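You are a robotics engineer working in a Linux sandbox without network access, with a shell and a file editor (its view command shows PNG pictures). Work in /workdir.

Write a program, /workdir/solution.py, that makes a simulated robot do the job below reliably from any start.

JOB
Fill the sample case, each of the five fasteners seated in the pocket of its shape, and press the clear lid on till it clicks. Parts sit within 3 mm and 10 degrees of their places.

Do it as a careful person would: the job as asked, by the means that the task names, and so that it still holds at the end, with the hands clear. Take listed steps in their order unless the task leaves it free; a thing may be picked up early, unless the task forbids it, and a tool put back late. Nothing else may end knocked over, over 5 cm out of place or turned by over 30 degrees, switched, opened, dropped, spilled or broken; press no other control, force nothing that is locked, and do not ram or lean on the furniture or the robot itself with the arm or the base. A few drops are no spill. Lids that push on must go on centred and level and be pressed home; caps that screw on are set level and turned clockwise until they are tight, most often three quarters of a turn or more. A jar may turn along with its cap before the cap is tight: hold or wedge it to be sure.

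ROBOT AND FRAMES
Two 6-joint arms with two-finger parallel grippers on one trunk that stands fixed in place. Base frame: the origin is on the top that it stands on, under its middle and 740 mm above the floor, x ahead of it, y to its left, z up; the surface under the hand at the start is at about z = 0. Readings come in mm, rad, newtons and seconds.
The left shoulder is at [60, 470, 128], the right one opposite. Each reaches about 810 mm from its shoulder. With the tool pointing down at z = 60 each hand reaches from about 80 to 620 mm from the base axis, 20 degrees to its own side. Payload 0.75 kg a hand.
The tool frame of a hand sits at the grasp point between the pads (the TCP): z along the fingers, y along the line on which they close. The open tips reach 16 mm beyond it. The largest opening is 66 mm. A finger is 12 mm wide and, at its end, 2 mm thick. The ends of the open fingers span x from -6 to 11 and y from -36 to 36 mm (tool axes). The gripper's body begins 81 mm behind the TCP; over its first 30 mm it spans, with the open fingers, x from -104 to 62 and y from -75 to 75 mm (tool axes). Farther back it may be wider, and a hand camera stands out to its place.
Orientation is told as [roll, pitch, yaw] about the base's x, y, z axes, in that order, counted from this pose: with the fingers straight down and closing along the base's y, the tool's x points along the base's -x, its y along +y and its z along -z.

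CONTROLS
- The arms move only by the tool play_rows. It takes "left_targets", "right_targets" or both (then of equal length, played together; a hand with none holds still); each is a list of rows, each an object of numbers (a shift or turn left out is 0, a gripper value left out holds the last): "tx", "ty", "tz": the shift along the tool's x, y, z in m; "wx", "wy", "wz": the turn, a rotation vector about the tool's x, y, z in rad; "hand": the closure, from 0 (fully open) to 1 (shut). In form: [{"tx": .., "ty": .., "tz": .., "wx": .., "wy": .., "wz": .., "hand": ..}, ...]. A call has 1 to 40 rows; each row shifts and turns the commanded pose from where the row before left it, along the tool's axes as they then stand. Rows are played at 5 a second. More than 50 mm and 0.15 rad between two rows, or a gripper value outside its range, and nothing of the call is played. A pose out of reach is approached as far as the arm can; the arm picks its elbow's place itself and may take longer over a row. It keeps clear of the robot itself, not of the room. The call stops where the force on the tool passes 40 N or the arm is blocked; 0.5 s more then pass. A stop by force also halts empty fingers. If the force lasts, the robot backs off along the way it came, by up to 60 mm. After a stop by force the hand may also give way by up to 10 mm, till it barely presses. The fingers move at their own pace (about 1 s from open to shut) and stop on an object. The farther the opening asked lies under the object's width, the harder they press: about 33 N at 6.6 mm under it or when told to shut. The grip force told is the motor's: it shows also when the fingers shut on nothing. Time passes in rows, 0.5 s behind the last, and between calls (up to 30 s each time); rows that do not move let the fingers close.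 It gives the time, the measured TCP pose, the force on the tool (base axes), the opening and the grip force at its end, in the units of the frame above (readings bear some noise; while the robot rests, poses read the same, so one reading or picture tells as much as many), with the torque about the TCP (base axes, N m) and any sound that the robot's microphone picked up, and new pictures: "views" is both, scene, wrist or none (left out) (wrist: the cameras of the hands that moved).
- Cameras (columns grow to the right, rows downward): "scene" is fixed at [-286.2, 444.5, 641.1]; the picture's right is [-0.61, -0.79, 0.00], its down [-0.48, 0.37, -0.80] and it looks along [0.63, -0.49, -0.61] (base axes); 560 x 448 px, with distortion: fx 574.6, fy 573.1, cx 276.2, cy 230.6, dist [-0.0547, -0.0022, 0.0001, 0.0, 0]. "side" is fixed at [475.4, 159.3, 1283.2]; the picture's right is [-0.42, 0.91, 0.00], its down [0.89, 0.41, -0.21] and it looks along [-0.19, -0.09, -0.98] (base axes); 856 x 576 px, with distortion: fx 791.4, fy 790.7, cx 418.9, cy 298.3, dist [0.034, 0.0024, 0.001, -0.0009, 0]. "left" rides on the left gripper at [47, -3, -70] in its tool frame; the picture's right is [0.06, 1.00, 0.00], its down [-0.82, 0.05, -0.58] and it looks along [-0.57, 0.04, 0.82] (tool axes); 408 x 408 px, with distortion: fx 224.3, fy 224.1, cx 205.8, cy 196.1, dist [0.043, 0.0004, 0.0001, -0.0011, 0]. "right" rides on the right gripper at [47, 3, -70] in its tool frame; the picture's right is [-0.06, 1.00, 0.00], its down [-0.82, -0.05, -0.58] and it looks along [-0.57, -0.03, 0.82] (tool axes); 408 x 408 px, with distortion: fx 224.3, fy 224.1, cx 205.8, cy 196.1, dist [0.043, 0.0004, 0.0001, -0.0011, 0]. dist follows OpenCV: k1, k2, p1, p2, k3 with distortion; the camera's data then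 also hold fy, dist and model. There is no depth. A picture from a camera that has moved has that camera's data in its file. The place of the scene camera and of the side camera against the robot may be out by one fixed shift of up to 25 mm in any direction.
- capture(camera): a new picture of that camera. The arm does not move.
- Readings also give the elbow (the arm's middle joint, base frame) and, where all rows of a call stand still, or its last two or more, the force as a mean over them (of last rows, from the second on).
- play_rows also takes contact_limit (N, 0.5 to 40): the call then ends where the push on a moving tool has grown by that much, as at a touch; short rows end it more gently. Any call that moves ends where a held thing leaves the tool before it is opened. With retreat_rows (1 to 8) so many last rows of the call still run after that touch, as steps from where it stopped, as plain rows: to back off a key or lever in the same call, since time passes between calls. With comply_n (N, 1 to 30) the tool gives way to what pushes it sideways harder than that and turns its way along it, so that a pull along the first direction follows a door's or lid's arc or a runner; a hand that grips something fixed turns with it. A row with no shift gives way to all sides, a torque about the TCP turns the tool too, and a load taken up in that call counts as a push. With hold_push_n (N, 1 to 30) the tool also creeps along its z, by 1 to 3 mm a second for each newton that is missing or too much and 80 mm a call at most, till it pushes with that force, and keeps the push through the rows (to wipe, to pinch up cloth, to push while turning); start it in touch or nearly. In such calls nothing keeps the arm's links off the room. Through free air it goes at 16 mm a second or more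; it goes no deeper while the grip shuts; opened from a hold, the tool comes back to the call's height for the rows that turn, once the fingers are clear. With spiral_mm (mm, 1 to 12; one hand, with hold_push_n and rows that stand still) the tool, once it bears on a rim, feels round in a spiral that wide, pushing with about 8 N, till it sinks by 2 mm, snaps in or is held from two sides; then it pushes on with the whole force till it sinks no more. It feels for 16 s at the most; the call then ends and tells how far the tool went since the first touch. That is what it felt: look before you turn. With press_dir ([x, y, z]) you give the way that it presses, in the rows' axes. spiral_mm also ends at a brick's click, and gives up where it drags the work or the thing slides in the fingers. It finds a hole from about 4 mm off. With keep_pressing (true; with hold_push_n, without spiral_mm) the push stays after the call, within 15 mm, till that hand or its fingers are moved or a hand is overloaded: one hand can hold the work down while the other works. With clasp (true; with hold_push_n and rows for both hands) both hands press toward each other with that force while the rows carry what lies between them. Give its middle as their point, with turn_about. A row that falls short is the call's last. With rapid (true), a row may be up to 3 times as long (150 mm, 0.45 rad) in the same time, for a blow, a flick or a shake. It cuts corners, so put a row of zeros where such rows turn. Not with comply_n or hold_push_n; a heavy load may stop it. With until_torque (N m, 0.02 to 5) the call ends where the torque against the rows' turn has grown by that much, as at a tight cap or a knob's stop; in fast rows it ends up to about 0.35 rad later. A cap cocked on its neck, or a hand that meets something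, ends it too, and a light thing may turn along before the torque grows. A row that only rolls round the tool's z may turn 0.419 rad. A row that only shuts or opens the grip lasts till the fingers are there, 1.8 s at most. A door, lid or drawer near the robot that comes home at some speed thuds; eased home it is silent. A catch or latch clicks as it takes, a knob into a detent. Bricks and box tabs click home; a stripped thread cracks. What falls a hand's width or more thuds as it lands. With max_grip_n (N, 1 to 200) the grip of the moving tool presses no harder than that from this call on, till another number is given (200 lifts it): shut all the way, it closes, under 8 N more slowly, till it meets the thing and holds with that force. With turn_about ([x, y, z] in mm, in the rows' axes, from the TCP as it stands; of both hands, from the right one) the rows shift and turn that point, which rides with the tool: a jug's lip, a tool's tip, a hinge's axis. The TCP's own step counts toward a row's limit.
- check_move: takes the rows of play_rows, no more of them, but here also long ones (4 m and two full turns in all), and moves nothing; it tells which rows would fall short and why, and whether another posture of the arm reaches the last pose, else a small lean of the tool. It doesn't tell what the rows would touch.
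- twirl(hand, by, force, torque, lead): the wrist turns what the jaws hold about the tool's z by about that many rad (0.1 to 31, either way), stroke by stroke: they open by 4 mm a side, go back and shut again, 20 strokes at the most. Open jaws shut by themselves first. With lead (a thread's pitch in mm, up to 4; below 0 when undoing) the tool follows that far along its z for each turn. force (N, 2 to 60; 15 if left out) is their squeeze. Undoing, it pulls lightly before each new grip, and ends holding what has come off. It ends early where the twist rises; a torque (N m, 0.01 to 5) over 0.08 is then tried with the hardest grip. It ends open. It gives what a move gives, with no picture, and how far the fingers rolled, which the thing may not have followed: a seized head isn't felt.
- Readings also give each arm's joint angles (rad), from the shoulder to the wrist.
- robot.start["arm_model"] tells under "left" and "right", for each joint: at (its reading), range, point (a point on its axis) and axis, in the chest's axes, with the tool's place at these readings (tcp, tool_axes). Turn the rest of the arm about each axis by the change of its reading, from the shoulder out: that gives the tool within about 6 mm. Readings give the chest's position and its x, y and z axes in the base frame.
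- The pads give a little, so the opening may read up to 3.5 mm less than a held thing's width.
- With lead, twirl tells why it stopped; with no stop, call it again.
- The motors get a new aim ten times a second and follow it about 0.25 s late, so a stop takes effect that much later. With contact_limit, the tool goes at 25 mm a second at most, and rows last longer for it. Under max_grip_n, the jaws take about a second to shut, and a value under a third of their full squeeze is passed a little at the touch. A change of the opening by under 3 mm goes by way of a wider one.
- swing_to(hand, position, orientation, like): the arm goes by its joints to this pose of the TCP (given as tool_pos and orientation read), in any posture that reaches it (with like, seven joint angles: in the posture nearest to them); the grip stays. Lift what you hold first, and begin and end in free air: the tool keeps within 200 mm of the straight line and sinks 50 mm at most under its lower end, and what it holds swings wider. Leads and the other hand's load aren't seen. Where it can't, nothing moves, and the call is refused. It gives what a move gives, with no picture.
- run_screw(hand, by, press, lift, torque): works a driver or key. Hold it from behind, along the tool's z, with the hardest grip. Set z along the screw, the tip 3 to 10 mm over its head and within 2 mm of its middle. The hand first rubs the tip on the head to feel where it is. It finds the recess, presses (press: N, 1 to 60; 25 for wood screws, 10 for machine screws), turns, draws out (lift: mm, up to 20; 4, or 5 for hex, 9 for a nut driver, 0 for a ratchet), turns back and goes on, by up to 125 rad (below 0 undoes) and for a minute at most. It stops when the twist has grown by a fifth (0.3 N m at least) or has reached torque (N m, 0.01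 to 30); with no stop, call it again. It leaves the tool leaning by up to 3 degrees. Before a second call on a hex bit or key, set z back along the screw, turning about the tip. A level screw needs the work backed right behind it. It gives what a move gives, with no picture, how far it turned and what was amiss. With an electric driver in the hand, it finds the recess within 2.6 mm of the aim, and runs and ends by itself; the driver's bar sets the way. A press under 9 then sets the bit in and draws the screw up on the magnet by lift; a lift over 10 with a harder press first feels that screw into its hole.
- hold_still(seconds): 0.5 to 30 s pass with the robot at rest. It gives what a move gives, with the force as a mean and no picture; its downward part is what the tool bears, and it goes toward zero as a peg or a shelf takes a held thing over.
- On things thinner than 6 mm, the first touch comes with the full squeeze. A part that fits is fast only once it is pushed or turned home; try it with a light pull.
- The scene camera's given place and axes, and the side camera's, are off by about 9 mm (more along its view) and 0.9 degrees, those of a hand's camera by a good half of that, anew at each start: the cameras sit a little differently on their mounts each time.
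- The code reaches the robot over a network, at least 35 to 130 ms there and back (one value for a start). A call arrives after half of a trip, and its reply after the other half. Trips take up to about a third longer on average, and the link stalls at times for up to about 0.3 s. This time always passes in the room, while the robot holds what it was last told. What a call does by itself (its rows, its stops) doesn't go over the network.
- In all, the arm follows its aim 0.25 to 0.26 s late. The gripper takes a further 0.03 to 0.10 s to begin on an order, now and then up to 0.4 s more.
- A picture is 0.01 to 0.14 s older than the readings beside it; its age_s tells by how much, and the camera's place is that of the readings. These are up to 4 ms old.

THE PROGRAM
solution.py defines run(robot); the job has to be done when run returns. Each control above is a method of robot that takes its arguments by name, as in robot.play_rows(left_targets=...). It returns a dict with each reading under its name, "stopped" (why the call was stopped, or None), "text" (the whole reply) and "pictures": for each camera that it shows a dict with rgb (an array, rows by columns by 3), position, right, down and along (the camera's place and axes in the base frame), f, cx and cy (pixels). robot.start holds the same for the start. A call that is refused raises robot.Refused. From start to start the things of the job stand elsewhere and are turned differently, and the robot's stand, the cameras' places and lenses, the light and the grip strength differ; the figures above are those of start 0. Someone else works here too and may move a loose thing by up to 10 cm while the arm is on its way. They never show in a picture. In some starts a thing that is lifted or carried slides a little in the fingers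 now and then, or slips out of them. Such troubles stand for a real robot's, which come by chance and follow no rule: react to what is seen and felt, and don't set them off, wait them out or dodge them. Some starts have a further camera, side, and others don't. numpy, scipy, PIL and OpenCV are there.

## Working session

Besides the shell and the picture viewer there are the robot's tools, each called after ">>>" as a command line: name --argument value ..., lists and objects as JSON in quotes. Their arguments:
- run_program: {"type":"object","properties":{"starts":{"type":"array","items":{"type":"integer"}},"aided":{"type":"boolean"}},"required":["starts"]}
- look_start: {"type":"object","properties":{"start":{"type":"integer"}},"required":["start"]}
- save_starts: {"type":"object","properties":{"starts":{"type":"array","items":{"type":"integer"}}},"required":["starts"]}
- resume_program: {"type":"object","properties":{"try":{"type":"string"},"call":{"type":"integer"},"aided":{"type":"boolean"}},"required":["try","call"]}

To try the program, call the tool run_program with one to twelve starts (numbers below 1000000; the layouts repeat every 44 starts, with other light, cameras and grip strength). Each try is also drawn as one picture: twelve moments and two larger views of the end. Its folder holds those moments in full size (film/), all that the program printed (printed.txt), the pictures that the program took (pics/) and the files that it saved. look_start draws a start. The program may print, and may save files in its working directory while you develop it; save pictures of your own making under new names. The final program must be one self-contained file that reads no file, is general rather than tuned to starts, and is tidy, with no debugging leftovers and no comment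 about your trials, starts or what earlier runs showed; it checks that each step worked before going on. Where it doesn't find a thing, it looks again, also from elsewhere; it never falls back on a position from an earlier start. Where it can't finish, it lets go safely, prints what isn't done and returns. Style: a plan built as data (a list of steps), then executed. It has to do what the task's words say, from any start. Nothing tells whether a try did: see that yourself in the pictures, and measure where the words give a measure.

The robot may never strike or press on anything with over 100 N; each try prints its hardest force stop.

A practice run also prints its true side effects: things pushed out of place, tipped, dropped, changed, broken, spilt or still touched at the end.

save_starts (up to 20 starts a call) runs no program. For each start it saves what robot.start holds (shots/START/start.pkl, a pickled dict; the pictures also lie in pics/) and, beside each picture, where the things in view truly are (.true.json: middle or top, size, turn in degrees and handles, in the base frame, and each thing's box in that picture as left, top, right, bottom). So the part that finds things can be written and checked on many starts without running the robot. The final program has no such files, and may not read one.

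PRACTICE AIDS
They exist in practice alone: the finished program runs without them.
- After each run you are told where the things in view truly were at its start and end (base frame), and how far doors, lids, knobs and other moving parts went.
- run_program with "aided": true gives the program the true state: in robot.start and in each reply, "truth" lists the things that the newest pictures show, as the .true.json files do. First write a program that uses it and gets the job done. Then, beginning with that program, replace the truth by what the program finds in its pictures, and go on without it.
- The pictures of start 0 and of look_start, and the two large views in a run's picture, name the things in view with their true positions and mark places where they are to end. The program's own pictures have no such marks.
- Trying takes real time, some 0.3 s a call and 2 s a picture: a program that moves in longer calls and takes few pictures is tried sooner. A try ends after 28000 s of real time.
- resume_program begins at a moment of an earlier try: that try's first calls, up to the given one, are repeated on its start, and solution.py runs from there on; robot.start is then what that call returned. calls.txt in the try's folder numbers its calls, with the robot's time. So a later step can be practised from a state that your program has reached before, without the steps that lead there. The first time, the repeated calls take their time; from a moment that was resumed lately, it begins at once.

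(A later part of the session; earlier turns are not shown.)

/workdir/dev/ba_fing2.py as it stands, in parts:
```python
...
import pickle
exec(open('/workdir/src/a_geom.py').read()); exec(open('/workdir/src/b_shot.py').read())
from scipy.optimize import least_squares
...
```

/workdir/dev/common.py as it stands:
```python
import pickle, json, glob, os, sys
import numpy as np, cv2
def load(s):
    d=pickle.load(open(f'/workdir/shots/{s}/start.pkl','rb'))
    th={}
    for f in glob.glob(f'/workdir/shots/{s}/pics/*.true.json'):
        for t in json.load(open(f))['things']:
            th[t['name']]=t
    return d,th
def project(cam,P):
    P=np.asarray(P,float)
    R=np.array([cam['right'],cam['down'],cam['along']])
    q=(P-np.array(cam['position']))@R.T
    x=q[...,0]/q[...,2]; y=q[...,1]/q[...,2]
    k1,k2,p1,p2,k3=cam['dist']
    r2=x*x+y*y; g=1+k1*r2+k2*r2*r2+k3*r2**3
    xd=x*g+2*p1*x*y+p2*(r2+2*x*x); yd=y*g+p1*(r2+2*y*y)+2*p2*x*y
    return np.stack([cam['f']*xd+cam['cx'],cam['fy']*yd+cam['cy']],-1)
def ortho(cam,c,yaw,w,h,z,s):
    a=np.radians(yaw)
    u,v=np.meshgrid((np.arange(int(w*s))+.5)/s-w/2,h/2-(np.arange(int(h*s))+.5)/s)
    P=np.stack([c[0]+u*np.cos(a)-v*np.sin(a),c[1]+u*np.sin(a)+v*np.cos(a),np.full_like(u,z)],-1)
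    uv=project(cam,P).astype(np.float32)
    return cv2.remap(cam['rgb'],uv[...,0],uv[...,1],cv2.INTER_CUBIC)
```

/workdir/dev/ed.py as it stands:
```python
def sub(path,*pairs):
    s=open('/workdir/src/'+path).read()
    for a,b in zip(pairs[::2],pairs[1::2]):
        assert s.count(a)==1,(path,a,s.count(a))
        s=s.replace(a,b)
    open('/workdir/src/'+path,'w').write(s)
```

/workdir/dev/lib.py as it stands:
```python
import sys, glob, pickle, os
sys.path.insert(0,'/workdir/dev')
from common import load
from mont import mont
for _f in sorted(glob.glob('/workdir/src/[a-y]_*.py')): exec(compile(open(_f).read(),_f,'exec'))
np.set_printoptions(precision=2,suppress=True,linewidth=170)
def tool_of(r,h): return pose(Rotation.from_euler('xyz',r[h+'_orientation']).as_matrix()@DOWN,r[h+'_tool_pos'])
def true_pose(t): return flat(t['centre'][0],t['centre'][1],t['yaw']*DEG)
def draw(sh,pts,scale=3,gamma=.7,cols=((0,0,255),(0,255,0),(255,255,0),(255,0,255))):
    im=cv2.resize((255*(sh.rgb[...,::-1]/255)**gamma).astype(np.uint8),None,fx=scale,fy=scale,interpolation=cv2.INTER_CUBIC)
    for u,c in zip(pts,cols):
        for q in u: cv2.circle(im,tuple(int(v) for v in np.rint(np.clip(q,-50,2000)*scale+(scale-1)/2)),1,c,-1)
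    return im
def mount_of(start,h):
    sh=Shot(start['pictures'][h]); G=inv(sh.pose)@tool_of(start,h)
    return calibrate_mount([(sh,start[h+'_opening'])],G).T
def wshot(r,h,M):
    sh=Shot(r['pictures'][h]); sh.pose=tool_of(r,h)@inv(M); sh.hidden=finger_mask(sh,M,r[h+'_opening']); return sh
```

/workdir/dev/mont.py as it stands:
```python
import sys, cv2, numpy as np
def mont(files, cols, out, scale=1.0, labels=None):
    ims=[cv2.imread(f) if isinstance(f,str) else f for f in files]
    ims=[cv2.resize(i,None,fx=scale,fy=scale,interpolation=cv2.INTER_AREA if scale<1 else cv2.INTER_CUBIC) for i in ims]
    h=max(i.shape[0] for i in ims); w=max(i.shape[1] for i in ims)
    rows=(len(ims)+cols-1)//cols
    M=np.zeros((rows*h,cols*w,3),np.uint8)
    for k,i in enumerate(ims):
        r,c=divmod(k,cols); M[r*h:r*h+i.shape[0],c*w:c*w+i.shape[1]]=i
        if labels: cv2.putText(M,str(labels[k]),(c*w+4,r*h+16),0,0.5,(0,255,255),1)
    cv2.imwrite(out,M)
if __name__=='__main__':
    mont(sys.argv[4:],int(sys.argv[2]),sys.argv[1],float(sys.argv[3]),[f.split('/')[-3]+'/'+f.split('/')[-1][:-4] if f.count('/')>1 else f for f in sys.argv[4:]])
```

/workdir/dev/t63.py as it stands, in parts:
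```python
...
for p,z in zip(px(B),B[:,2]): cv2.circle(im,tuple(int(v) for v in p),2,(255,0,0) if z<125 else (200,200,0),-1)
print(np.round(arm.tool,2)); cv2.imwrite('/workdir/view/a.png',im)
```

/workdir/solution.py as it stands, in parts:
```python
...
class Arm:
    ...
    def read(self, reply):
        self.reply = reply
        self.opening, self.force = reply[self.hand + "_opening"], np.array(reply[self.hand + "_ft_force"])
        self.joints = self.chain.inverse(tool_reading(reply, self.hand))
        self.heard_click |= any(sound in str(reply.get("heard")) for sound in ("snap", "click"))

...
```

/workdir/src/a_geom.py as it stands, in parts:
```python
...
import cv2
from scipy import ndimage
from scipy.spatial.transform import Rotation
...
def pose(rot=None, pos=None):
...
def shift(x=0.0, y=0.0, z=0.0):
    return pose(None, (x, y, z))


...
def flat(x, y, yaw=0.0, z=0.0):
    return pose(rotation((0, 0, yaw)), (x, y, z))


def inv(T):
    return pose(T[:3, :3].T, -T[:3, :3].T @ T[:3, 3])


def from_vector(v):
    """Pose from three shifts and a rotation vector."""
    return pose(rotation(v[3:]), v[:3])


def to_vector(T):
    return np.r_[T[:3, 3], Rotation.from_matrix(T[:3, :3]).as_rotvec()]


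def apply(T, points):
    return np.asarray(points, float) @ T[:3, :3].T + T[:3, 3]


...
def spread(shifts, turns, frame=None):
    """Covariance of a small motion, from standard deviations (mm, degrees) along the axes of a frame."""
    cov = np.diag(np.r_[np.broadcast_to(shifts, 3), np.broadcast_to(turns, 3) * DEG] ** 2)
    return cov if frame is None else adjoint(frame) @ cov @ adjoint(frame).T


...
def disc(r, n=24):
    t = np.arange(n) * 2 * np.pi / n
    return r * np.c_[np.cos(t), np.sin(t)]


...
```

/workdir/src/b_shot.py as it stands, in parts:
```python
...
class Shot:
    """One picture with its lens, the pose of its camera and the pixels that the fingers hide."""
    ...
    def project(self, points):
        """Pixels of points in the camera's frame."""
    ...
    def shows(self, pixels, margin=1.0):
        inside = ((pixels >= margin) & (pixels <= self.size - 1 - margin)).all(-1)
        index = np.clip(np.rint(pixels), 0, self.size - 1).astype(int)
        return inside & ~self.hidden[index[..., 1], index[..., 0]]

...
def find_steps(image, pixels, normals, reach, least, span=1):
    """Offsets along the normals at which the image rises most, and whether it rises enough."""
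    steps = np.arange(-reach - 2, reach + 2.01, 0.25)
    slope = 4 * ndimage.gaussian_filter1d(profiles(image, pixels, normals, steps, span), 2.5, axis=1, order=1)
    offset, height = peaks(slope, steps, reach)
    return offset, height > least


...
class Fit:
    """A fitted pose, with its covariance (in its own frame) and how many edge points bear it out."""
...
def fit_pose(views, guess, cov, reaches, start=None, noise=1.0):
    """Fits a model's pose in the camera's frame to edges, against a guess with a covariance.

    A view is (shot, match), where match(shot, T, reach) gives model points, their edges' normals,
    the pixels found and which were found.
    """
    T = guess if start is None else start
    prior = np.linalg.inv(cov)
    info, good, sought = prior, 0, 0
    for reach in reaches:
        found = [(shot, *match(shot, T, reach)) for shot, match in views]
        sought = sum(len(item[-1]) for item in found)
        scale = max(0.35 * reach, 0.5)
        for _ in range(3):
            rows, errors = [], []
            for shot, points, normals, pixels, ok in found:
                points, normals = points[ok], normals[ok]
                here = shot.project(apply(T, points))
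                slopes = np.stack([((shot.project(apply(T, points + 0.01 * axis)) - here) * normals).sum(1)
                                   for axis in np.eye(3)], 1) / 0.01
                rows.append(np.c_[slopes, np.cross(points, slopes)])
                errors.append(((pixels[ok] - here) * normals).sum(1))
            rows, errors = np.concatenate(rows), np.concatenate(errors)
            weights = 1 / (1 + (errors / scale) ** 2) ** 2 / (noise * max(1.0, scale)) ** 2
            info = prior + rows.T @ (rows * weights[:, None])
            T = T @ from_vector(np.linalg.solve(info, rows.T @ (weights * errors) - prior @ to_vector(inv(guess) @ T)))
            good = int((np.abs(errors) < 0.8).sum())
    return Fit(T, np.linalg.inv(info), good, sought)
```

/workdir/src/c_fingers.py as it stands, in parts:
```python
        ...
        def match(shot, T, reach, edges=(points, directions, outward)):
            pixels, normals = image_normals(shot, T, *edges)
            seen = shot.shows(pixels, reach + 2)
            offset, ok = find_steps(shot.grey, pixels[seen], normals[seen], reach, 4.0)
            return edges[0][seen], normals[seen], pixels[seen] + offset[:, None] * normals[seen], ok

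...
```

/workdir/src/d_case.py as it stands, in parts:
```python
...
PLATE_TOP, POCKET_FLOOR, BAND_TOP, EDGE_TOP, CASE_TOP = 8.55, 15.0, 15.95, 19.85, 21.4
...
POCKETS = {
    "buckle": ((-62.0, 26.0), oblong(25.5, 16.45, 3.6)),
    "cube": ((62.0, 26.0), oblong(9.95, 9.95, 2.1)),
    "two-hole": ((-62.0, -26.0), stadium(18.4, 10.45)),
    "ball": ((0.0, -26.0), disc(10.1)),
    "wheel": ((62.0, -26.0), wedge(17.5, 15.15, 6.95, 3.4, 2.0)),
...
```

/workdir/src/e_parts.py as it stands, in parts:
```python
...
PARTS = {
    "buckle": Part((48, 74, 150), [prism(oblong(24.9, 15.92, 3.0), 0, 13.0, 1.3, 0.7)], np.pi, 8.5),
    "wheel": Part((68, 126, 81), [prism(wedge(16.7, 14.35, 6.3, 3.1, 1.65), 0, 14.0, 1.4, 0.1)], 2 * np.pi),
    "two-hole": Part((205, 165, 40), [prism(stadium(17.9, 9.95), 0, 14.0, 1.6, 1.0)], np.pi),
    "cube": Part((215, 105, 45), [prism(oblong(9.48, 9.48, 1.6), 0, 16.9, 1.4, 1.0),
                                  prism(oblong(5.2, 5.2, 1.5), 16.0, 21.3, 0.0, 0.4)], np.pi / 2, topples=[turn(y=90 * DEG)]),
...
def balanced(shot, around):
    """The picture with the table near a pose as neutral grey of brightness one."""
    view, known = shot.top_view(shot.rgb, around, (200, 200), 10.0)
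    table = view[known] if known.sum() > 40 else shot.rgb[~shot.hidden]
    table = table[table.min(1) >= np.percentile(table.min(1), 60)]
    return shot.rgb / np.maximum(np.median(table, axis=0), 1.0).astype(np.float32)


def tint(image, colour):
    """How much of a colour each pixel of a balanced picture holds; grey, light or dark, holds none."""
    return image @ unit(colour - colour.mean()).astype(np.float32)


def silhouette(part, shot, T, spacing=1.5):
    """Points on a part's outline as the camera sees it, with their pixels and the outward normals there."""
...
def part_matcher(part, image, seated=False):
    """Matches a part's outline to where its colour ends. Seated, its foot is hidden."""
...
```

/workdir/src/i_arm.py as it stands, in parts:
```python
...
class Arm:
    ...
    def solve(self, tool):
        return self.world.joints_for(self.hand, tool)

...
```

```bash
cd /workdir/dev; cat > vw.py <<'E'
from lib import *
def views(pat='*'):
    out=[]
    for f in sorted(glob.glob(f'/tmp/views_{pat}.pkl')):
        for d in pickle.load(open(f,'rb')):
            sh=Shot.__new__(Shot); sh.__dict__.update(d['shot']); sh.rgb=sh.rgb.astype(np.float32); sh.grey=sh.rgb.mean(2); d['shot']=sh; out.append(d)
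    return out
def crop(sh,T,m,label,S=5,half=34):
    p,n,px,ok=m(sh,T,2); here=sh.project(apply(T,p)); e=((px-here)*n).sum(1); g=ok&(np.abs(e)<.8)
    im=draw(sh,[here[~g],here[g],px[ok&~g]],S); c=np.clip(here.mean(0).astype(int),half,408-half)
    im=im[(c[1]-half)*S:(c[1]+half)*S,(c[0]-half)*S:(c[0]+half)*S].copy(); cv2.putText(im,label,(3,15),0,.5,(0,255,255),1); return im
def grid(L,n=4):
    while len(L)%n: L.append(L[0]*0)
    cv2.imwrite('/workdir/view/a.png',np.vstack([np.hstack(L[i:i+n]) for i in range(0,len(L),n)]))
E
cat > t66.py <<'E'
from vw import *
L=[]
for d in views():
    if d['kind']=='seat':
        sh=d['shot']; m=part_matcher(PARTS[d['name']],balanced(sh,d['world_case']),True)
        f=fit_pose([(sh,m)],d['case']@d['place'],spread((1.5,1.5,.3),(1,1,4)),(8,5,3,2))
        print(d['run'],d['i'],d['name'],'%.2f/%d'%(f.share,f.good),to_vector(inv(d['case']@d['place'])@f.T)[:3])
        if d['name']=='ball' or f.share<.8: L.append(crop(sh,f.T,m,'%s %d %.2f'%(d['run'][4:],d['i'],f.share)))
grid(L[:12])
E
python t66.py
```

```text
031_start11 202 buckle 0.99/134 [ 0.17 -0.02  0.29]
031_start11 254 wheel 0.84/71 [ 0.05 -0.08  0.08]
031_start11 304 two-hole 1.00/84 [-0.74  0.12  0.06]
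031_start11 355 cube 1.00/71 [ 0.89 -0.44  0.13]
031_start11 394 ball 1.00/67 [-0.49  1.24  0.03]
031_start11 400 buckle 1.00/51 [ 0.14 -0.24 -0.  ]
031_start11 400 wheel 1.00/31 [ 0.45 -0.05 -0.  ]
031_start11 400 two-hole 1.00/38 [ 0.85  0.14 -0.02]
031_start11 400 cube 1.00/24 [-0.59 -0.51  0.01]
031_start11 400 ball 1.00/41 [-0.07  0.    0.02]
031_start11 403 buckle 1.00/54 [0.2  0.04 0.01]
031_start11 403 wheel 1.00/45 [0.01 0.48 0.01]
031_start11 403 two-hole 1.00/37 [0.01 0.15 0.  ]
031_start11 403 cube 1.00/28 [ 0.35  0.05 -0.  ]
031_start11 403 ball 1.00/37 [-0.19  0.27  0.02]
031_start18 84 buckle 1.00/112 [ 0.12 -0.55  0.18]
031_start18 195 wheel 0.99/86 [-0.15  0.12  0.13]
031_start18 239 two-hole 1.00/87 [-0.25 -0.04  0.12]
031_start18 296 cube 1.00/69 [-0.2   0.25  0.03]
031_start18 347 ball 0.94/66 [ 1.52 -0.17  0.08]
031_start18 353 buckle 1.00/40 [ 0.12  0.31 -0.01]
031_start18 353 wheel 1.00/39 [-0.25 -0.05 -0.01]
031_start18 353 two-hole 1.00/38 [-0.02 -0.24 -0.  ]
031_start18 353 cube 1.00/27 [ 0.4 -0.2 -0. ]
031_start18 353 ball 1.00/43 [0.29 0.04 0.01]
031_start18 356 buckle 1.00/52 [0.31 0.25 0.01]
031_start18 356 wheel 1.00/36 [0.02 0.36 0.01]
031_start18 356 two-hole 1.00/46 [-0.17 -0.23  0.01]
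031_start18 356 cube 1.00/18 [ 0.11 -0.26  0.  ]
031_start18 356 ball 1.00/22 [ 0.14 -0.2   0.01]
031_start30 85 buckle 0.97/138 [-0.2  -0.45  0.33]
031_start30 192 wheel 0.83/67 [-0.2   1.53  0.06]
031_start30 249 two-hole 0.88/92 [ 0.11 -0.05  0.23]
031_start30 308 cube 0.99/68 [ 0.36 -1.32  0.12]
031_start30 359 ball 0.57/39 [-1.96  0.97  0.06]
031_start9 186 buckle 0.98/150 [0.23 0.12 0.7 ]
031_start9 234 wheel 0.82/77 [-0.76  0.21  0.07]
031_start9 284 two-hole 0.89/79 [-0.33  0.03  0.2 ]
031_start9 339 cube 1.00/76 [ 0.08 -0.45  0.16]
031_start9 391 ball 0.85/63 [ 0.59 -0.25  0.15]
031_start9 397 buckle 1.00/46 [ 0.75 -0.48  0.02]
031_start9 397 wheel 1.00/35 [ 0.13 -0.44  0.  ]
031_start9 397 two-hole 1.00/45 [ 0.36 -0.12  0.01]
031_start9 397 cube 1.00/25 [-0.38 -0.16  0.  ]
031_start9 397 ball 1.00/43 [0.85 0.14 0.03]
031_start9 400 buckle 1.00/36 [-0.28  0.07  0.02]
031_start9 400 wheel 0.85/40 [ 0.37 -0.02  0.02]
031_start9 400 two-hole 1.00/43 [-0.28  0.12  0.01]
031_start9 400 cube 1.00/26 [0.13 0.2  0.01]
031_start9 400 ball 1.00/39 [-0.11  0.02  0.02]
```

View /workdir/view/a.png

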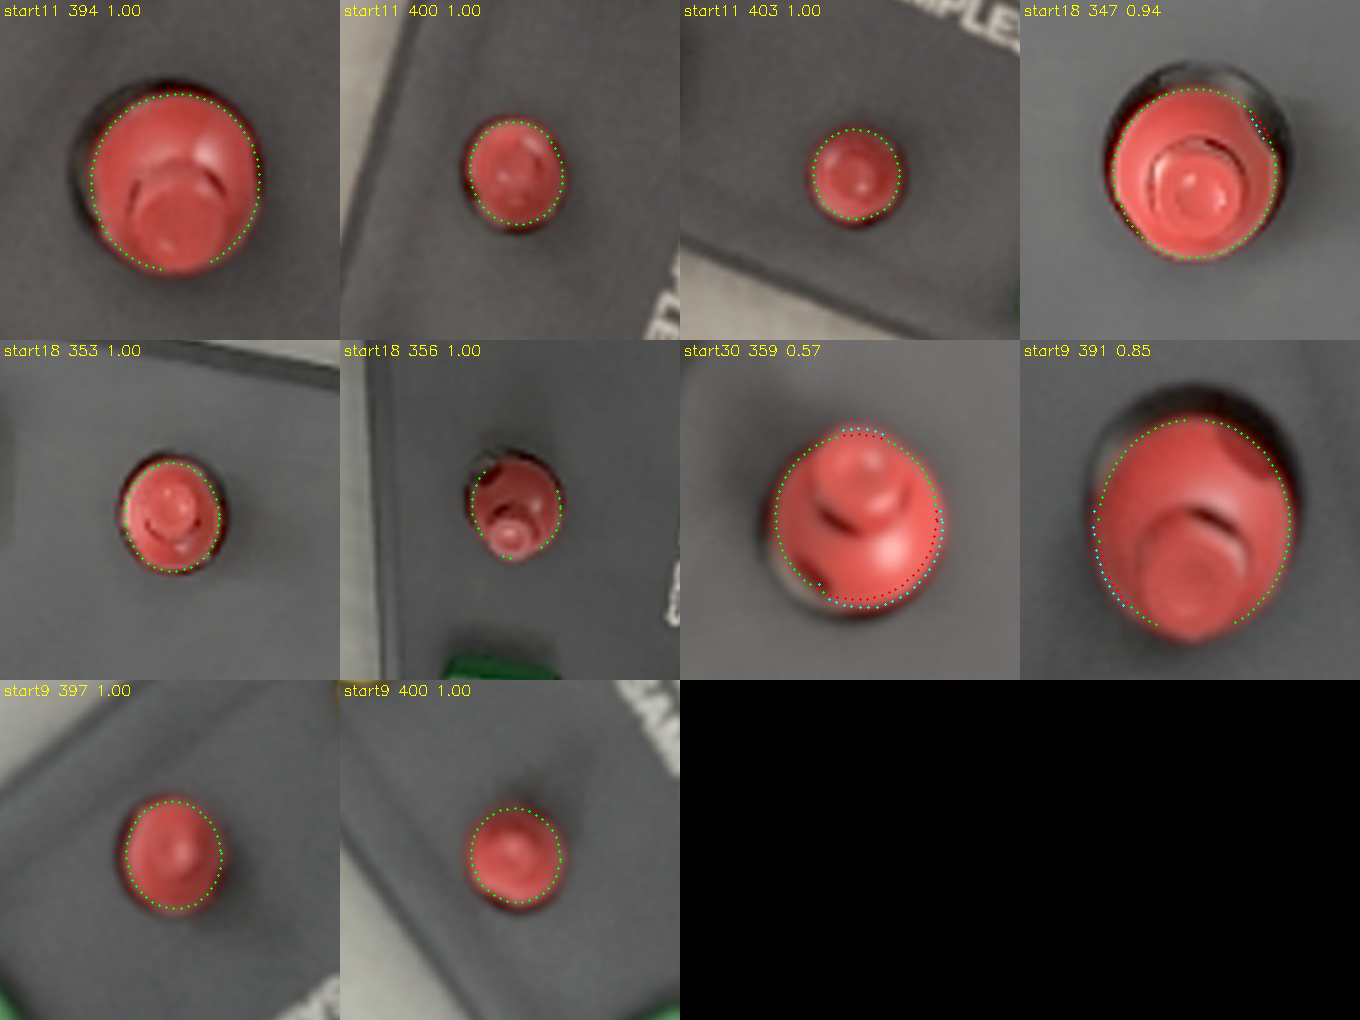

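```bash
cd /workdir/dev; cat > t67.py <<'E'
from vw import *
def fitb(views,guess,cov,reaches,start=None,noise=1.0,swell=.5):
    T=guess if start is None else start; n=len(views); b=np.zeros(n)
    prior=np.zeros((6+n,6+n)); prior[:6,:6]=np.linalg.inv(cov); prior[6:,6:]=np.eye(n)/swell**2
    for reach in reaches:
        found=[(shot,*match(shot,T,reach)) for shot,match in views]; sought=sum(len(i[-1]) for i in found); scale=max(.35*reach,.5)
        for _ in range(3):
            rows,errors=[],[]
            for k,(shot,points,normals,pixels,ok) in enumerate(found):
                points,normals=points[ok],normals[ok]; here=shot.project(apply(T,points))
                slopes=np.stack([((shot.project(apply(T,points+.01*a))-here)*normals).sum(1) for a in np.eye(3)],1)/.01
                rows.append(np.c_[slopes,np.cross(points,slopes),np.tile(np.eye(n)[k],(len(points),1))]); errors.append(((pixels[ok]-here)*normals).sum(1)-b[k])
            rows,errors=np.concatenate(rows),np.concatenate(errors)
            w=1/(1+(errors/scale)**2)**2/(noise*max(1,scale))**2; info=prior+rows.T@(rows*w[:,None])
            d=np.linalg.solve(info,rows.T@(w*errors)-prior@np.r_[to_vector(inv(guess)@T),b]); T=T@from_vector(d[:6]); b=b+d[6:]
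            good=int((np.abs(errors)<.8).sum())
    f=Fit(T,np.linalg.inv(info)[:6,:6],good,sought); f.b=b; return f
if __name__=='__main__':
  seen=set()
  for d in views():
    if d['kind']=='seat' and (d['run'],d['i']) not in seen:
        seen.add((d['run'],d['i'])); sh=d['shot']; im=balanced(sh,d['world_case']); s=''
        for name in PARTS:
            pl=shift(*POCKETS[name][0],POCKET_FLOOR)
            if name=='wheel' and 0: continue
            f=fitb([(sh,part_matcher(PARTS[name],im,True))],d['case']@pl,spread((1.5,1.5,.3),(1,1,4)),(8,5,3,2))
            if f.good>15 and f.share>.5: s+=' | %s %.2f b%5.2f (%4.1f %4.1f)'%(name[:4],f.share,f.b[0],*to_vector(inv(d['case']@pl)@f.T)[:2])
        print(d['run'][4:],d['i'],'d %.0f'%np.linalg.norm(d['case'][:3,3]),s)
E
python t67.py
```

```text
start11 202 d 181  | buck 0.97 b 0.21 (-0.2  0.1)
start11 254 d 178  | whee 1.00 b 0.50 ( 0.3 -0.4)
start11 304 d 184  | buck 1.00 b 0.02 (-1.4  0.2) | whee 1.00 b 0.27 (-0.6  0.0) | two- 1.00 b 0.11 (-0.8  0.1)
start11 355 d 181  | buck 0.98 b 0.08 (-0.7 -0.2) | whee 0.97 b 0.35 (-0.1 -0.0) | two- 0.97 b-0.25 (-0.3 -0.0) | cube 0.99 b 0.39 (-0.7  0.5)
start11 394 d 162  | buck 1.00 b 0.03 (-0.1  0.4) | whee 1.00 b 0.05 ( 0.4  0.5) | two- 1.00 b 0.04 ( 1.0  0.4) | cube 1.00 b 0.21 (-0.7  0.5) | ball 1.00 b 0.07 (-0.5  1.2)
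start11 400 d 280  | buck 1.00 b-0.07 (-0.4  0.3) | whee 1.00 b-0.06 ( 0.6 -0.2) | two- 1.00 b-0.17 (-0.1  0.1) | cube 1.00 b 0.20 (-0.4  0.7) | ball 1.00 b 0.16 (-0.5  1.2)
start11 403 d 279  | buck 1.00 b 0.06 (-0.5  0.2) | whee 1.00 b 0.37 (-0.1  0.4) | two- 1.00 b 0.02 ( 0.1  0.4) | cube 1.00 b 0.05 (-0.7  0.8) | ball 1.00 b 0.23 (-0.8  1.5)
start18 84 d 182  | buck 1.00 b 0.18 ( 0.1 -0.6)
start18 195 d 179  | whee 0.97 b 0.22 (-0.1  0.0)
start18 239 d 186  | buck 1.00 b-0.02 ( 0.2 -0.5) | two- 1.00 b 0.16 ( 0.2  0.0)
start18 296 d 184  | buck 1.00 b 0.04 ( 0.3 -0.4) | whee 1.00 b 0.09 (-0.1  0.3) | two- 1.00 b-0.11 ( 0.1 -0.1) | cube 1.00 b 0.07 ( 0.2 -0.2)
start18 347 d 166  | whee 1.00 b 0.56 (-1.2  0.1) | two- 1.00 b 0.06 ( 0.1  0.2) | ball 0.93 b 0.15 ( 0.2  1.5)
start18 353 d 281  | buck 1.00 b-0.18 ( 0.0 -0.0) | whee 1.00 b-0.03 (-0.4  0.1) | two- 1.00 b 0.00 ( 0.3  0.3) | cube 1.00 b 0.09 (-0.3 -0.1) | ball 1.00 b 0.06 ( 0.1  1.8)
start18 356 d 281  | buck 1.00 b 0.03 ( 0.5 -0.0) | whee 1.00 b 0.18 (-0.6  0.5) | two- 1.00 b 0.06 ( 0.4  0.5) | cube 1.00 b 0.06 (-0.3  0.2) | ball 1.00 b 0.10 ( 0.3  1.8)
start30 85 d 177  | buck 0.99 b 0.29 ( 0.2  0.4)
start30 192 d 179  | whee 1.00 b 0.67 ( 0.2  1.0)
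start30 249 d 184  | buck 1.00 b 0.06 ( 0.4  0.5) | whee 1.00 b 0.32 (-0.2  1.1) | two- 0.96 b 0.43 (-0.2  0.2)
start30 308 d 184  | buck 0.90 b 0.18 ( 0.3  0.6) | whee 0.96 b 0.09 (-0.0  1.3) | two- 0.82 b 0.07 (-0.2 -0.3) | cube 1.00 b 0.49 (-0.1  1.4)
start30 359 d 162  | buck 0.99 b 0.05 ( 0.4  0.1) | whee 1.00 b 0.14 (-0.1  1.3) | two- 0.97 b 0.95 ( 0.2 -0.5) | cube 1.00 b 0.23 (-0.3  0.6) | ball 0.81 b 0.69 (-1.8  0.3)
start9 186 d 169  | buck 0.98 b 0.52 (-0.3 -0.1)
start9 234 d 170  | whee 1.00 b 0.67 (-0.4 -0.2)
start9 284 d 165  | buck 1.00 b 0.34 (-0.4 -0.2) | two- 1.00 b 0.43 ( 0.4  0.2)
start9 339 d 167  | whee 0.99 b 0.45 (-0.5  0.5) | cube 1.00 b 0.50 (-0.5  0.1)
start9 391 d 151  | buck 1.00 b 0.11 ( 0.1  0.2) | two- 1.00 b-0.07 ( 0.5  0.3) | cube 1.00 b 0.00 (-0.5 -0.1) | ball 1.00 b 0.37 (-0.5  0.7)
start9 397 d 279  | buck 1.00 b 0.15 (-0.8  0.3) | whee 1.00 b-0.02 (-0.6 -0.2) | two- 1.00 b 0.14 ( 0.1  0.2) | cube 1.00 b 0.14 (-0.7  0.2) | ball 1.00 b 0.31 (-1.1  0.9)
start9 400 d 278  | buck 1.00 b 0.27 (-0.4  0.1) | whee 1.00 b 0.46 (-0.7  0.0) | two- 1.00 b 0.22 ( 0.5  0.1) | cube 1.00 b 0.15 (-0.5  0.0) | ball 1.00 b 0.30 (-1.0  0.7)
```

```bash
cd /workdir/dev && python - <<'E'
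from ed import sub
sub('b_shot.py','''    the pixels found and which were found.
    """
    T = guess if start is None else start
    prior = np.linalg.inv(cov)
''','''    the pixels found and which were found. Blur may swell the edges of each view by a part of a pixel.
    """
    T, swells = guess if start is None else start, np.zeros(len(views))
    prior = linalg.block_diag(np.linalg.inv(cov), np.eye(len(views)) / 0.4 ** 2)
''',
'''            for shot, points, normals, pixels, ok in found:
''','''            for own, (shot, points, normals, pixels, ok) in zip(np.eye(len(views)), found):
''',
'''                rows.append(np.c_[slopes, np.cross(points, slopes)])
                errors.append(((pixels[ok] - here) * normals).sum(1))
''','''                rows.append(np.c_[slopes, np.cross(points, slopes), np.tile(own, (len(points), 1))])
                errors.append(((pixels[ok] - here) * normals).sum(1) - own @ swells)
''',
'''            T = T @ from_vector(np.linalg.solve(info, rows.T @ (weights * errors) - prior @ to_vector(inv(guess) @ T)))
''','''            change = np.linalg.solve(info, rows.T @ (weights * errors) - prior @ np.r_[to_vector(inv(guess) @ T), swells])
            T, swells = T @ from_vector(change[:6]), swells + change[6:]
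''','return Fit(T, np.linalg.inv(info), good, sought)','return Fit(T, np.linalg.inv(info)[:6, :6], good, sought)')
sub('a_geom.py','from scipy import ndimage','from scipy import linalg, ndimage')
E
cat > t68.py <<'E'
from vw import *
G={}; exec(open('/workdir/runs/031_start30/solution.py').read(),G)
L=[]
for d in views():
    if d['kind']=='load' and d['name']!='lid':
        sh=d['shot']; im=balanced(sh,flat(*(sh.pose@d['guess'])[:2,3])); cov=spread(*(d['args'] or (.4,.7))); s=''
        for fp,se in ((G['fit_pose'],False),(fit_pose,False),(fit_pose,True)):
            m=part_matcher(PARTS[d['name']],im,se); f=fp([(sh,m)],d['guess'],cov,(8,5,3,2)); s+=' | %.2f/%3d %s'%(f.share,f.good,np.round(to_vector(inv(d['guess'])@f.T)[:3],1))
            if fp is fit_pose and not se and f.share<.8: L.append(crop(sh,f.T,m,'%s %d %.2f'%(d['run'][4:],d['i'],f.share),3,56))
        if d['z']<20 or '30' in d['run']: print(d['run'][4:],d['i'],d['name'][:4],'z%3.0f'%d['z'],s)
grid(L[:12])
E
python t68.py
```

```text
start11 136 buck z  0  | 1.00/187 [0.  0.1 0.2] | 0.99/184 [0.1 0.1 0.1] | 1.00/118 [0.1 0.2 0.1]
start11 168 buck z  0  | 0.99/136 [-0.2  0.  -0.2] | 0.99/137 [-0.2 -0.   0. ] | 0.99/ 90 [-0.2 -0.2  0. ]
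start11 197 buck z 17  | 0.75/104 [ 0.3  0.2 -0. ] | 0.75/105 [ 0.3  0.3 -0.1] | 0.92/ 84 [ 0.4  0.6 -0.4]
start11 217 whee z  0  | 0.98/127 [ 0.1 -0.2 -0. ] | 0.99/128 [ 0.1 -0.3 -0. ] | 0.98/ 62 [ 0.1 -0.2 -0. ]
start11 249 whee z 17  | 0.95/121 [-0.7  0.9 -0.8] | 0.95/123 [-0.5  0.4  0.1] | 1.00/ 65 [-0.1  0.1  0. ]
start11 269 two- z -0  | 1.00/ 95 [-0.2 -0.1  0. ] | 1.00/ 95 [-0.2 -0.1  0. ] | 1.00/ 52 [-0.2 -0.   0. ]
start11 299 two- z 16  | 0.66/ 63 [0.2 0.1 0.2] | 0.62/ 59 [0.4 0.2 0.1] | 1.00/ 52 [0.2 0.1 0.2]
start11 319 cube z -0  | 1.00/ 77 [ 0.6  0.1 -0.3] | 1.00/ 78 [ 0.4  0.  -0.1] | 1.00/ 36 [ 0.1 -0.1 -0. ]
start11 349 cube z 16  | 1.00/ 78 [0. 0. 0.] | 1.00/ 78 [0. 0. 0.] | 1.00/ 35 [-0.1 -0.   0. ]
start11 370 ball z -0  | 0.98/ 53 [-0.1  0.1  0. ] | 0.96/ 52 [-0.1  0.1  0. ] | 0.97/ 31 [-0.   0.2  0. ]
start11 389 ball z 18  | 1.00/ 54 [-0.2 -0.1  0.1] | 1.00/ 54 [-0.1  0.   0. ] | 1.00/ 31 [-0.1  0.   0. ]
start18 47 buck z  0  | 0.98/187 [-0.3  0.   0.1] | 0.98/187 [-0.2  0.   0.1] | 1.00/130 [-0.3 -0.   0.1]
start18 78 buck z 16  | 0.95/181 [-0.  0.  0.] | 0.95/182 [ 0.  0. -0.] | 1.00/129 [-0.1 -0.  -0. ]
start18 101 whee z  0  | 0.49/ 57 [-0.1  0.2  0. ] | 0.50/ 58 [-0.1  0.3  0. ] | 0.96/ 55 [-0.1  0.2 -0. ]
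start18 134 whee z  0  | 0.63/ 91 [-4.   0.  -0.1] | 0.79/ 99 [-2.8  0.  -0.1] | 0.99/ 69 [ 0.1 -1.2  0. ]
start18 163 whee z  0  | 0.98/124 [-0.2 -0.6  0.1] | 0.97/123 [-0.2 -0.6  0. ] | 0.99/ 70 [ 0.1 -0.6  0. ]
start18 190 whee z 18  | 0.95/121 [ 0.  -0.   0.1] | 0.95/121 [-0. -0.  0.] | 0.97/ 69 [ 0.  -0.1  0. ]
start18 210 two- z -0  | 0.98/101 [ 0.3 -0.  -0. ] | 0.98/101 [ 0.3  0.  -0. ] | 1.00/ 46 [ 0.3  0.  -0. ]
start18 234 two- z 16  | 0.95/ 97 [-0.3 -0.  -0. ] | 0.95/ 98 [-0.3 -0.   0. ] | 1.00/ 47 [-0.   0.1  0. ]
start18 256 cube z -0  | 0.82/ 65 [ 0.2 -0.1 -0.2] | 0.84/ 67 [-0.  -0.1 -0.1] | 0.69/ 27 [-0.2 -0.1 -0. ]
start18 290 cube z 15  | 0.85/ 68 [ 0.4  0.1 -0.1] | 0.86/ 69 [0.3 0.1 0. ] | 1.00/ 40 [-0.1 -0.   0. ]
start18 312 ball z -0  | 0.78/ 42 [-0.3 -0.  -0.1] | 0.87/ 47 [-0.3 -0.1 -0. ] | 0.87/ 47 [-0.3 -0.1 -0. ]
start18 342 ball z 17  | 0.91/ 49 [-0.  -0.   0.1] | 0.92/ 49 [-0.  0.  0.] | 0.92/ 49 [-0.  0.  0.]
start30 48 buck z -0  | 0.99/178 [ 0.3  0.1 -0. ] | 0.99/179 [0.3 0.1 0. ] | 0.99/179 [0.3 0.1 0. ]
start30 51 buck z 77  | 0.93/169 [-0.1 -0.3 -0. ] | 0.93/169 [-0.  -0.3  0.1] | 0.93/169 [-0.  -0.3  0.1]
start30 53 buck z 39  | 1.00/181 [-0.  -0.   0.4] | 0.99/181 [-0.1 -0.   0.2] | 0.99/181 [-0.1 -0.   0.2]
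start30 58 buck z 25  | 0.99/181 [ 0.  -0.   0.3] | 0.99/181 [-0.  -0.   0.1] | 0.99/181 [-0.  -0.   0.1]
start30 78 buck z 17  | 1.00/182 [ 0.  -0.   0.1] | 1.00/183 [ 0.  -0.  -0.1] | 1.00/183 [ 0.  -0.  -0.1]
start30 100 whee z  0  | 1.00/128 [ 0.  -0.5 -0.2] | 0.99/128 [ 0.  -0.6 -0.1] | 1.00/ 63 [ 0.  -0.6 -0.1]
start30 103 whee z 79  | 0.99/128 [ 0.1 -0.2  0.9] | 1.00/129 [0.1 0.1 0.3] | 1.00/ 62 [0.  0.3 0.3]
start30 105 whee z 41  | 1.00/129 [-0.1  0.   0.1] | 1.00/129 [-0.1  0.   0.1] | 1.00/ 63 [-0.1  0.   0.1]
start30 109 whee z 25  | 1.00/129 [ 0.1 -0.2  0.3] | 0.99/128 [ 0.  -0.1  0. ] | 1.00/ 63 [-0.  0.  0.]
start30 127 whee z 17  | 0.57/ 74 [-0.  0.  0.] | 0.58/ 75 [-0.  0.  0.] | 1.00/ 63 [-0.  0.  0.]
start30 127 whee z 17  | 0.57/ 73 [0.1 0.  0.1] | 0.57/ 74 [-0.1  0.2 -0. ] | 1.00/ 63 [-0.1  0.1 -0.1]
start30 158 whee z  0  | 0.99/119 [-0.1 -0.3 -0. ] | 0.99/119 [-0.1 -0.3 -0. ] | 0.98/ 61 [-0.1 -0.2 -0. ]
start30 161 whee z 80  | 0.92/110 [0.1 0.2 0.4] | 0.94/113 [0.  0.3 0.2] | 1.00/ 61 [0.1 0.3 0.2]
start30 163 whee z 40  | 0.84/102 [-0.1 -0.4 -1. ] | 0.96/118 [ 0.2 -0.7 -0.5] | 0.97/ 61 [ 0.3 -0.7 -0.5]
start30 167 whee z 25  | 0.96/117 [ 0.5 -0.2 -0.2] | 0.95/117 [ 0.5 -0.2 -0.2] | 0.97/ 64 [ 0.4 -0.1 -0.1]
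start30 183 whee z 18  | 0.69/ 84 [-0.1  0.3 -0.3] | 0.69/ 84 [-0.1  0.2 -0. ] | 0.97/ 61 [ 0.   0.1 -0. ]
start30 215 two- z -0  | 0.92/ 71 [0.2 0.1 0.3] | 0.94/ 72 [0.1 0.  0.1] | 0.94/ 72 [0.1 0.  0.1]
start30 218 two- z 72  | 1.00/ 78 [-0.  -0.3  0.7] | 1.00/ 78 [-0.1 -0.3  0.2] | 1.00/ 78 [-0.1 -0.3  0.2]
start30 220 two- z 43  | 1.00/ 79 [-0.  -0.   0.4] | 0.99/ 77 [-0.  -0.   0.1] | 0.99/ 77 [-0.  -0.   0.1]
start30 225 two- z 25  | 0.99/ 78 [-0.   0.   0.2] | 0.99/ 78 [-0.  0.  0.] | 0.99/ 78 [-0.  0.  0.]
start30 242 two- z 18  | 0.99/ 79 [ 0.  -0.   0.2] | 0.99/ 79 [ 0. -0.  0.] | 0.99/ 79 [ 0. -0.  0.]
start30 271 cube z -0  | 1.00/ 73 [ 0.2 -0.  -0.3] | 1.00/ 72 [-0.1 -0.  -0.1] | 1.00/ 34 [-0.3 -0.1 -0. ]
start30 274 cube z 80  | 1.00/ 72 [-0.1 -0.   0.2] | 1.00/ 72 [ 0.  -0.   0.1] | 1.00/ 32 [-0. -0.  0.]
start30 276 cube z 38  | 0.97/ 69 [ 0.1 -0.   0.1] | 0.99/ 70 [ 0.2 -0.   0.1] | 1.00/ 31 [ 0.  -0.   0.1]
start30 280 cube z 25  | 0.90/ 64 [ 0.  -0.1  0. ] | 0.92/ 65 [ 0.  -0.1  0. ] | 1.00/ 32 [-0.1 -0.   0. ]
start30 301 cube z 17  | 0.92/ 65 [ 0.3 -0.2 -0.2] | 0.90/ 64 [ 0.2 -0.3 -0. ] | 0.94/ 29 [-0.  -0.1  0. ]
start30 324 ball z -0  | 0.75/ 40 [-0.  -0.1 -0. ] | 0.77/ 41 [-0.  -0.1 -0. ] | 0.77/ 41 [-0.  -0.1 -0. ]
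start30 327 ball z 77  | 0.83/ 43 [ 0.2 -0.  -0. ] | 0.83/ 44 [ 0.2 -0.   0. ] | 0.83/ 44 [ 0.2 -0.   0. ]
start30 329 ball z 39  | 0.83/ 43 [-0. -0. -0.] | 0.89/ 47 [-0. -0. -0.] | 0.89/ 47 [-0. -0. -0.]
start30 334 ball z 25  | 0.85/ 45 [-0.1  0.1  0. ] | 0.83/ 44 [-0.1  0.1 -0. ] | 0.83/ 44 [-0.1  0.1 -0. ]
start30 350 ball z 17  | 0.77/ 41 [-0.  -0.1  0. ] | 0.79/ 42 [-0.  -0.1  0. ] | 0.79/ 42 [-0.  -0.1  0. ]
start9 147 buck z -0  | 0.98/210 [-0.5  0.1 -0.4] | 0.98/210 [-0.4  0.1 -0.2] | 0.98/210 [-0.4  0.1 -0.2]
start9 180 buck z 16  | 1.00/214 [ 0. -0.  0.] | 1.00/215 [ 0.  -0.  -0.3] | 1.00/215 [ 0.  -0.  -0.3]
start9 200 whee z  0  | 0.97/135 [ 0.1 -0.5 -0.2] | 0.96/133 [ 0.1 -0.6 -0.1] | 0.99/ 69 [ 0.1 -0.6 -0.1]
start9 228 whee z 18  | 0.96/133 [-0.4  0.4 -0.3] | 0.96/133 [-0.3  0.2  0. ] | 0.99/ 69 [-0.1  0.1  0. ]
start9 249 two- z  0  | 0.95/119 [-0.   0.2  0.1] | 0.95/119 [-0.   0.2  0. ] | 0.93/ 84 [0.  0.2 0. ]
start9 279 two- z 17  | 0.83/105 [-0.  -0.   0.2] | 0.83/104 [-0.  -0.   0.1] | 0.77/ 71 [ 0.  -0.1  0. ]
start9 299 cube z -0  | 0.85/ 69 [ 0.1 -0.  -0.2] | 0.85/ 70 [-0.  -0.  -0.1] | 0.70/ 26 [-0.2 -0.1 -0. ]
start9 333 cube z 16  | 0.89/ 70 [ 0.4 -0.  -0.4] | 0.88/ 70 [ 0.3 -0.1 -0.1] | 1.00/ 36 [-0.1 -0.   0. ]
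start9 354 ball z -0  | 1.00/ 60 [-0.2  0.   0.1] | 1.00/ 60 [-0.1  0.   0. ] | 1.00/ 31 [-0.   0.2  0. ]
start9 385 ball z 17  | 1.00/ 63 [-0.2 -0.   0.2] | 1.00/ 61 [-0.1  0.   0. ] | 1.00/ 33 [-0. -0.  0.]
```

View /workdir/view/a.png

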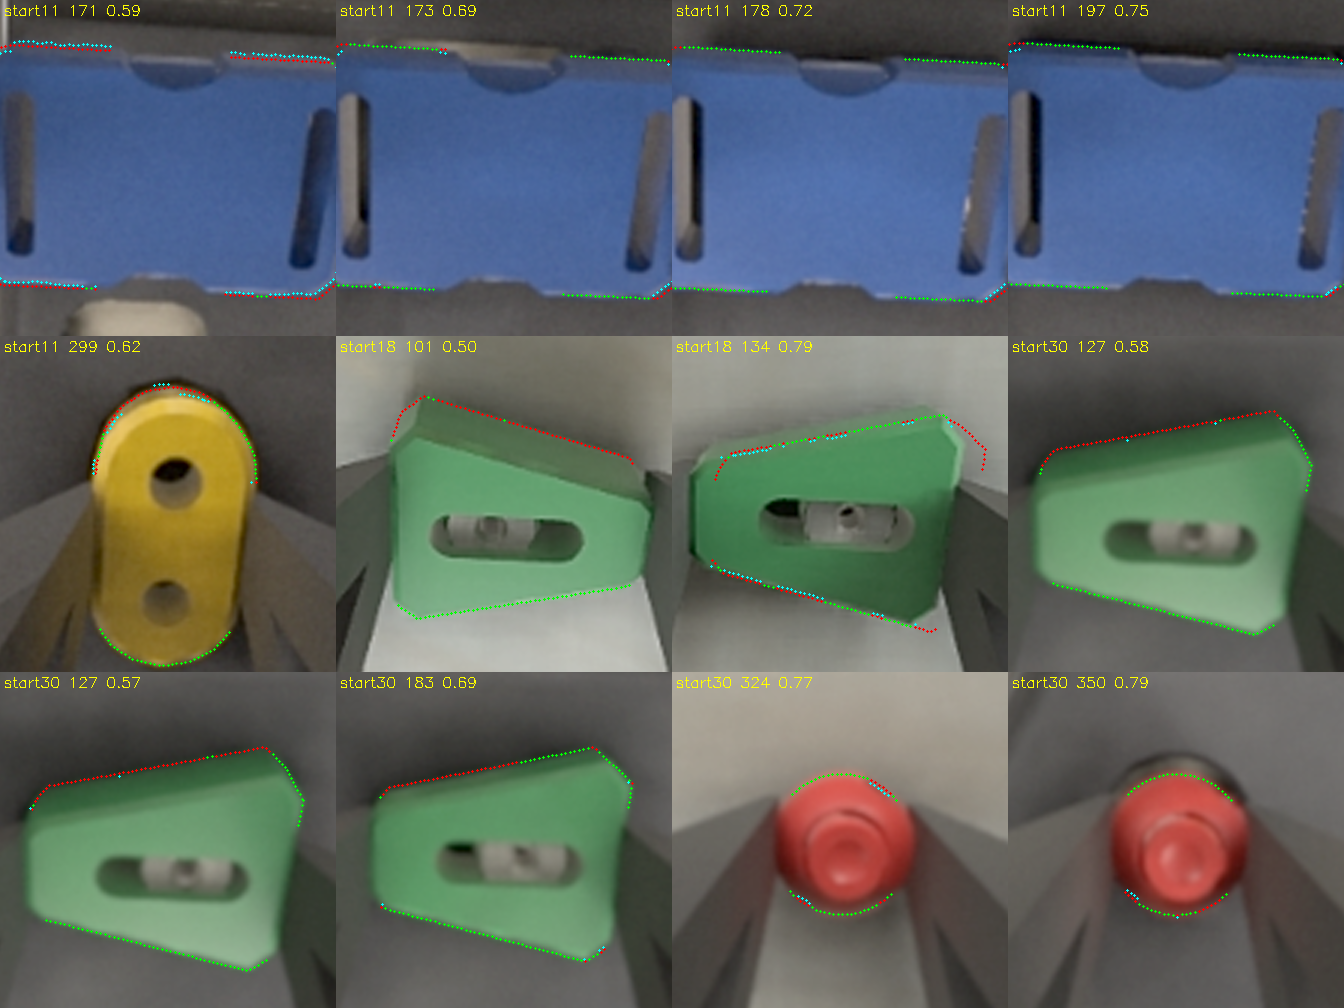

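```bash
cd /workdir/dev && cat > t69.py <<'E'
from vw import *
def pm(part,image,sunk,least,k):
    t=tint(image,part.colour); full=np.linalg.norm(part.colour-part.colour.mean())/190
    fine=-100*t; rough=-100*k*full*np.tanh(cv2.GaussianBlur(t,(0,0),.7)/(k*full)) if k else fine
    def match(shot,T,reach):
        points,pixels,normals=silhouette(part,shot,T)
        seen=shot.shows(pixels,2)&shot.shows(pixels+2*normals,2)&(points[:,2]>=sunk)
        points,pixels,normals=points[seen],pixels[seen],normals[seen]
        offset,ok=find_steps(rough if reach>4 else fine,pixels,normals,reach,least*(.6 if reach>4 and k else 1))
        found=pixels+offset[:,None]*normals
        return points,normals,found,ok&shot.shows(found)
    return match
V=[d for d in views() if d['kind']=='load' and d['name']!='lid']; rng=np.random.default_rng(0)
for least,k in ((2.5,0),(1.4,0),(1.4,.4),(1.4,.25),(1.0,.4)):
    sh_,err=[],[]
    for d in V:
        sh=d['shot']; im=balanced(sh,flat(*(sh.pose@d['guess'])[:2,3])); cov=spread(*(d['args'] or (.4,.7)))
        m=pm(PARTS[d['name']],im,CASE_TOP+.5-d['z'] if d['z']>8 else -1,least,k); f=fit_pose([(sh,m)],d['guess'],cov,(8,5,3,2)); sh_.append(f.share)
        if f.share<.75: print('   ',d['run'][4:],d['i'],d['name'],'%.2f'%f.share,to_vector(inv(d['guess'])@f.T)[:3])
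        if d['z']<8:
            for j in range(4):
                g=fit_pose([(sh,m)],f.T@shift(*(2*disc(1,4)[j])),cov,(8,5,3,2)); err.append(np.linalg.norm(to_vector(inv(f.T)@g.T)[:2]))
    print(least,k,np.percentile(sh_,[0,5,20,50]),'pull-in err',np.percentile(err,[50,90,97,100]))
E
python t69.py
```

```text
    start11 171 buckle 0.59 [ 0.15 -0.63 -0.85]
    start11 173 buckle 0.69 [ 0.12 -0.01 -0.05]
    start11 178 buckle 0.72 [-0.02 -0.06  0.  ]
    start18 101 wheel 0.50 [-0.05  0.29  0.01]
2.5 0 [0.5  0.78 0.92 0.99] pull-in err [0.05 0.13 2.23 2.81]
    start11 171 buckle 0.59 [ 0.15 -0.63 -0.85]
    start11 173 buckle 0.69 [ 0.12 -0.01 -0.05]
    start11 178 buckle 0.72 [-0.02 -0.06  0.  ]
1.4 0 [0.59 0.79 0.93 0.99] pull-in err [0.05 0.12 2.23 2.81]
    start11 171 buckle 0.71 [-0.26 -1.21 -0.29]
    start11 173 buckle 0.70 [ 0.12 -0.01 -0.05]
    start11 178 buckle 0.72 [-0.02 -0.06  0.  ]
1.4 0.4 [0.7  0.81 0.93 0.99] pull-in err [0.05 0.11 0.13 0.16]
    start11 171 buckle 0.72 [-0.29 -1.21 -0.28]
    start11 173 buckle 0.70 [ 0.12 -0.01 -0.05]
    start11 178 buckle 0.72 [-0.02 -0.06  0.  ]
1.4 0.25 [0.7  0.81 0.93 0.99] pull-in err [0.04 0.11 0.13 0.16]
    start11 171 buckle 0.71 [-0.26 -1.21 -0.29]
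    start11 173 buckle 0.70 [ 0.12 -0.01 -0.05]
    start11 178 buckle 0.72 [-0.02 -0.06  0.  ]
1.0 0.4 [0.7  0.81 0.93 0.99] pull-in err [0.05 0.11 0.13 0.16]
```

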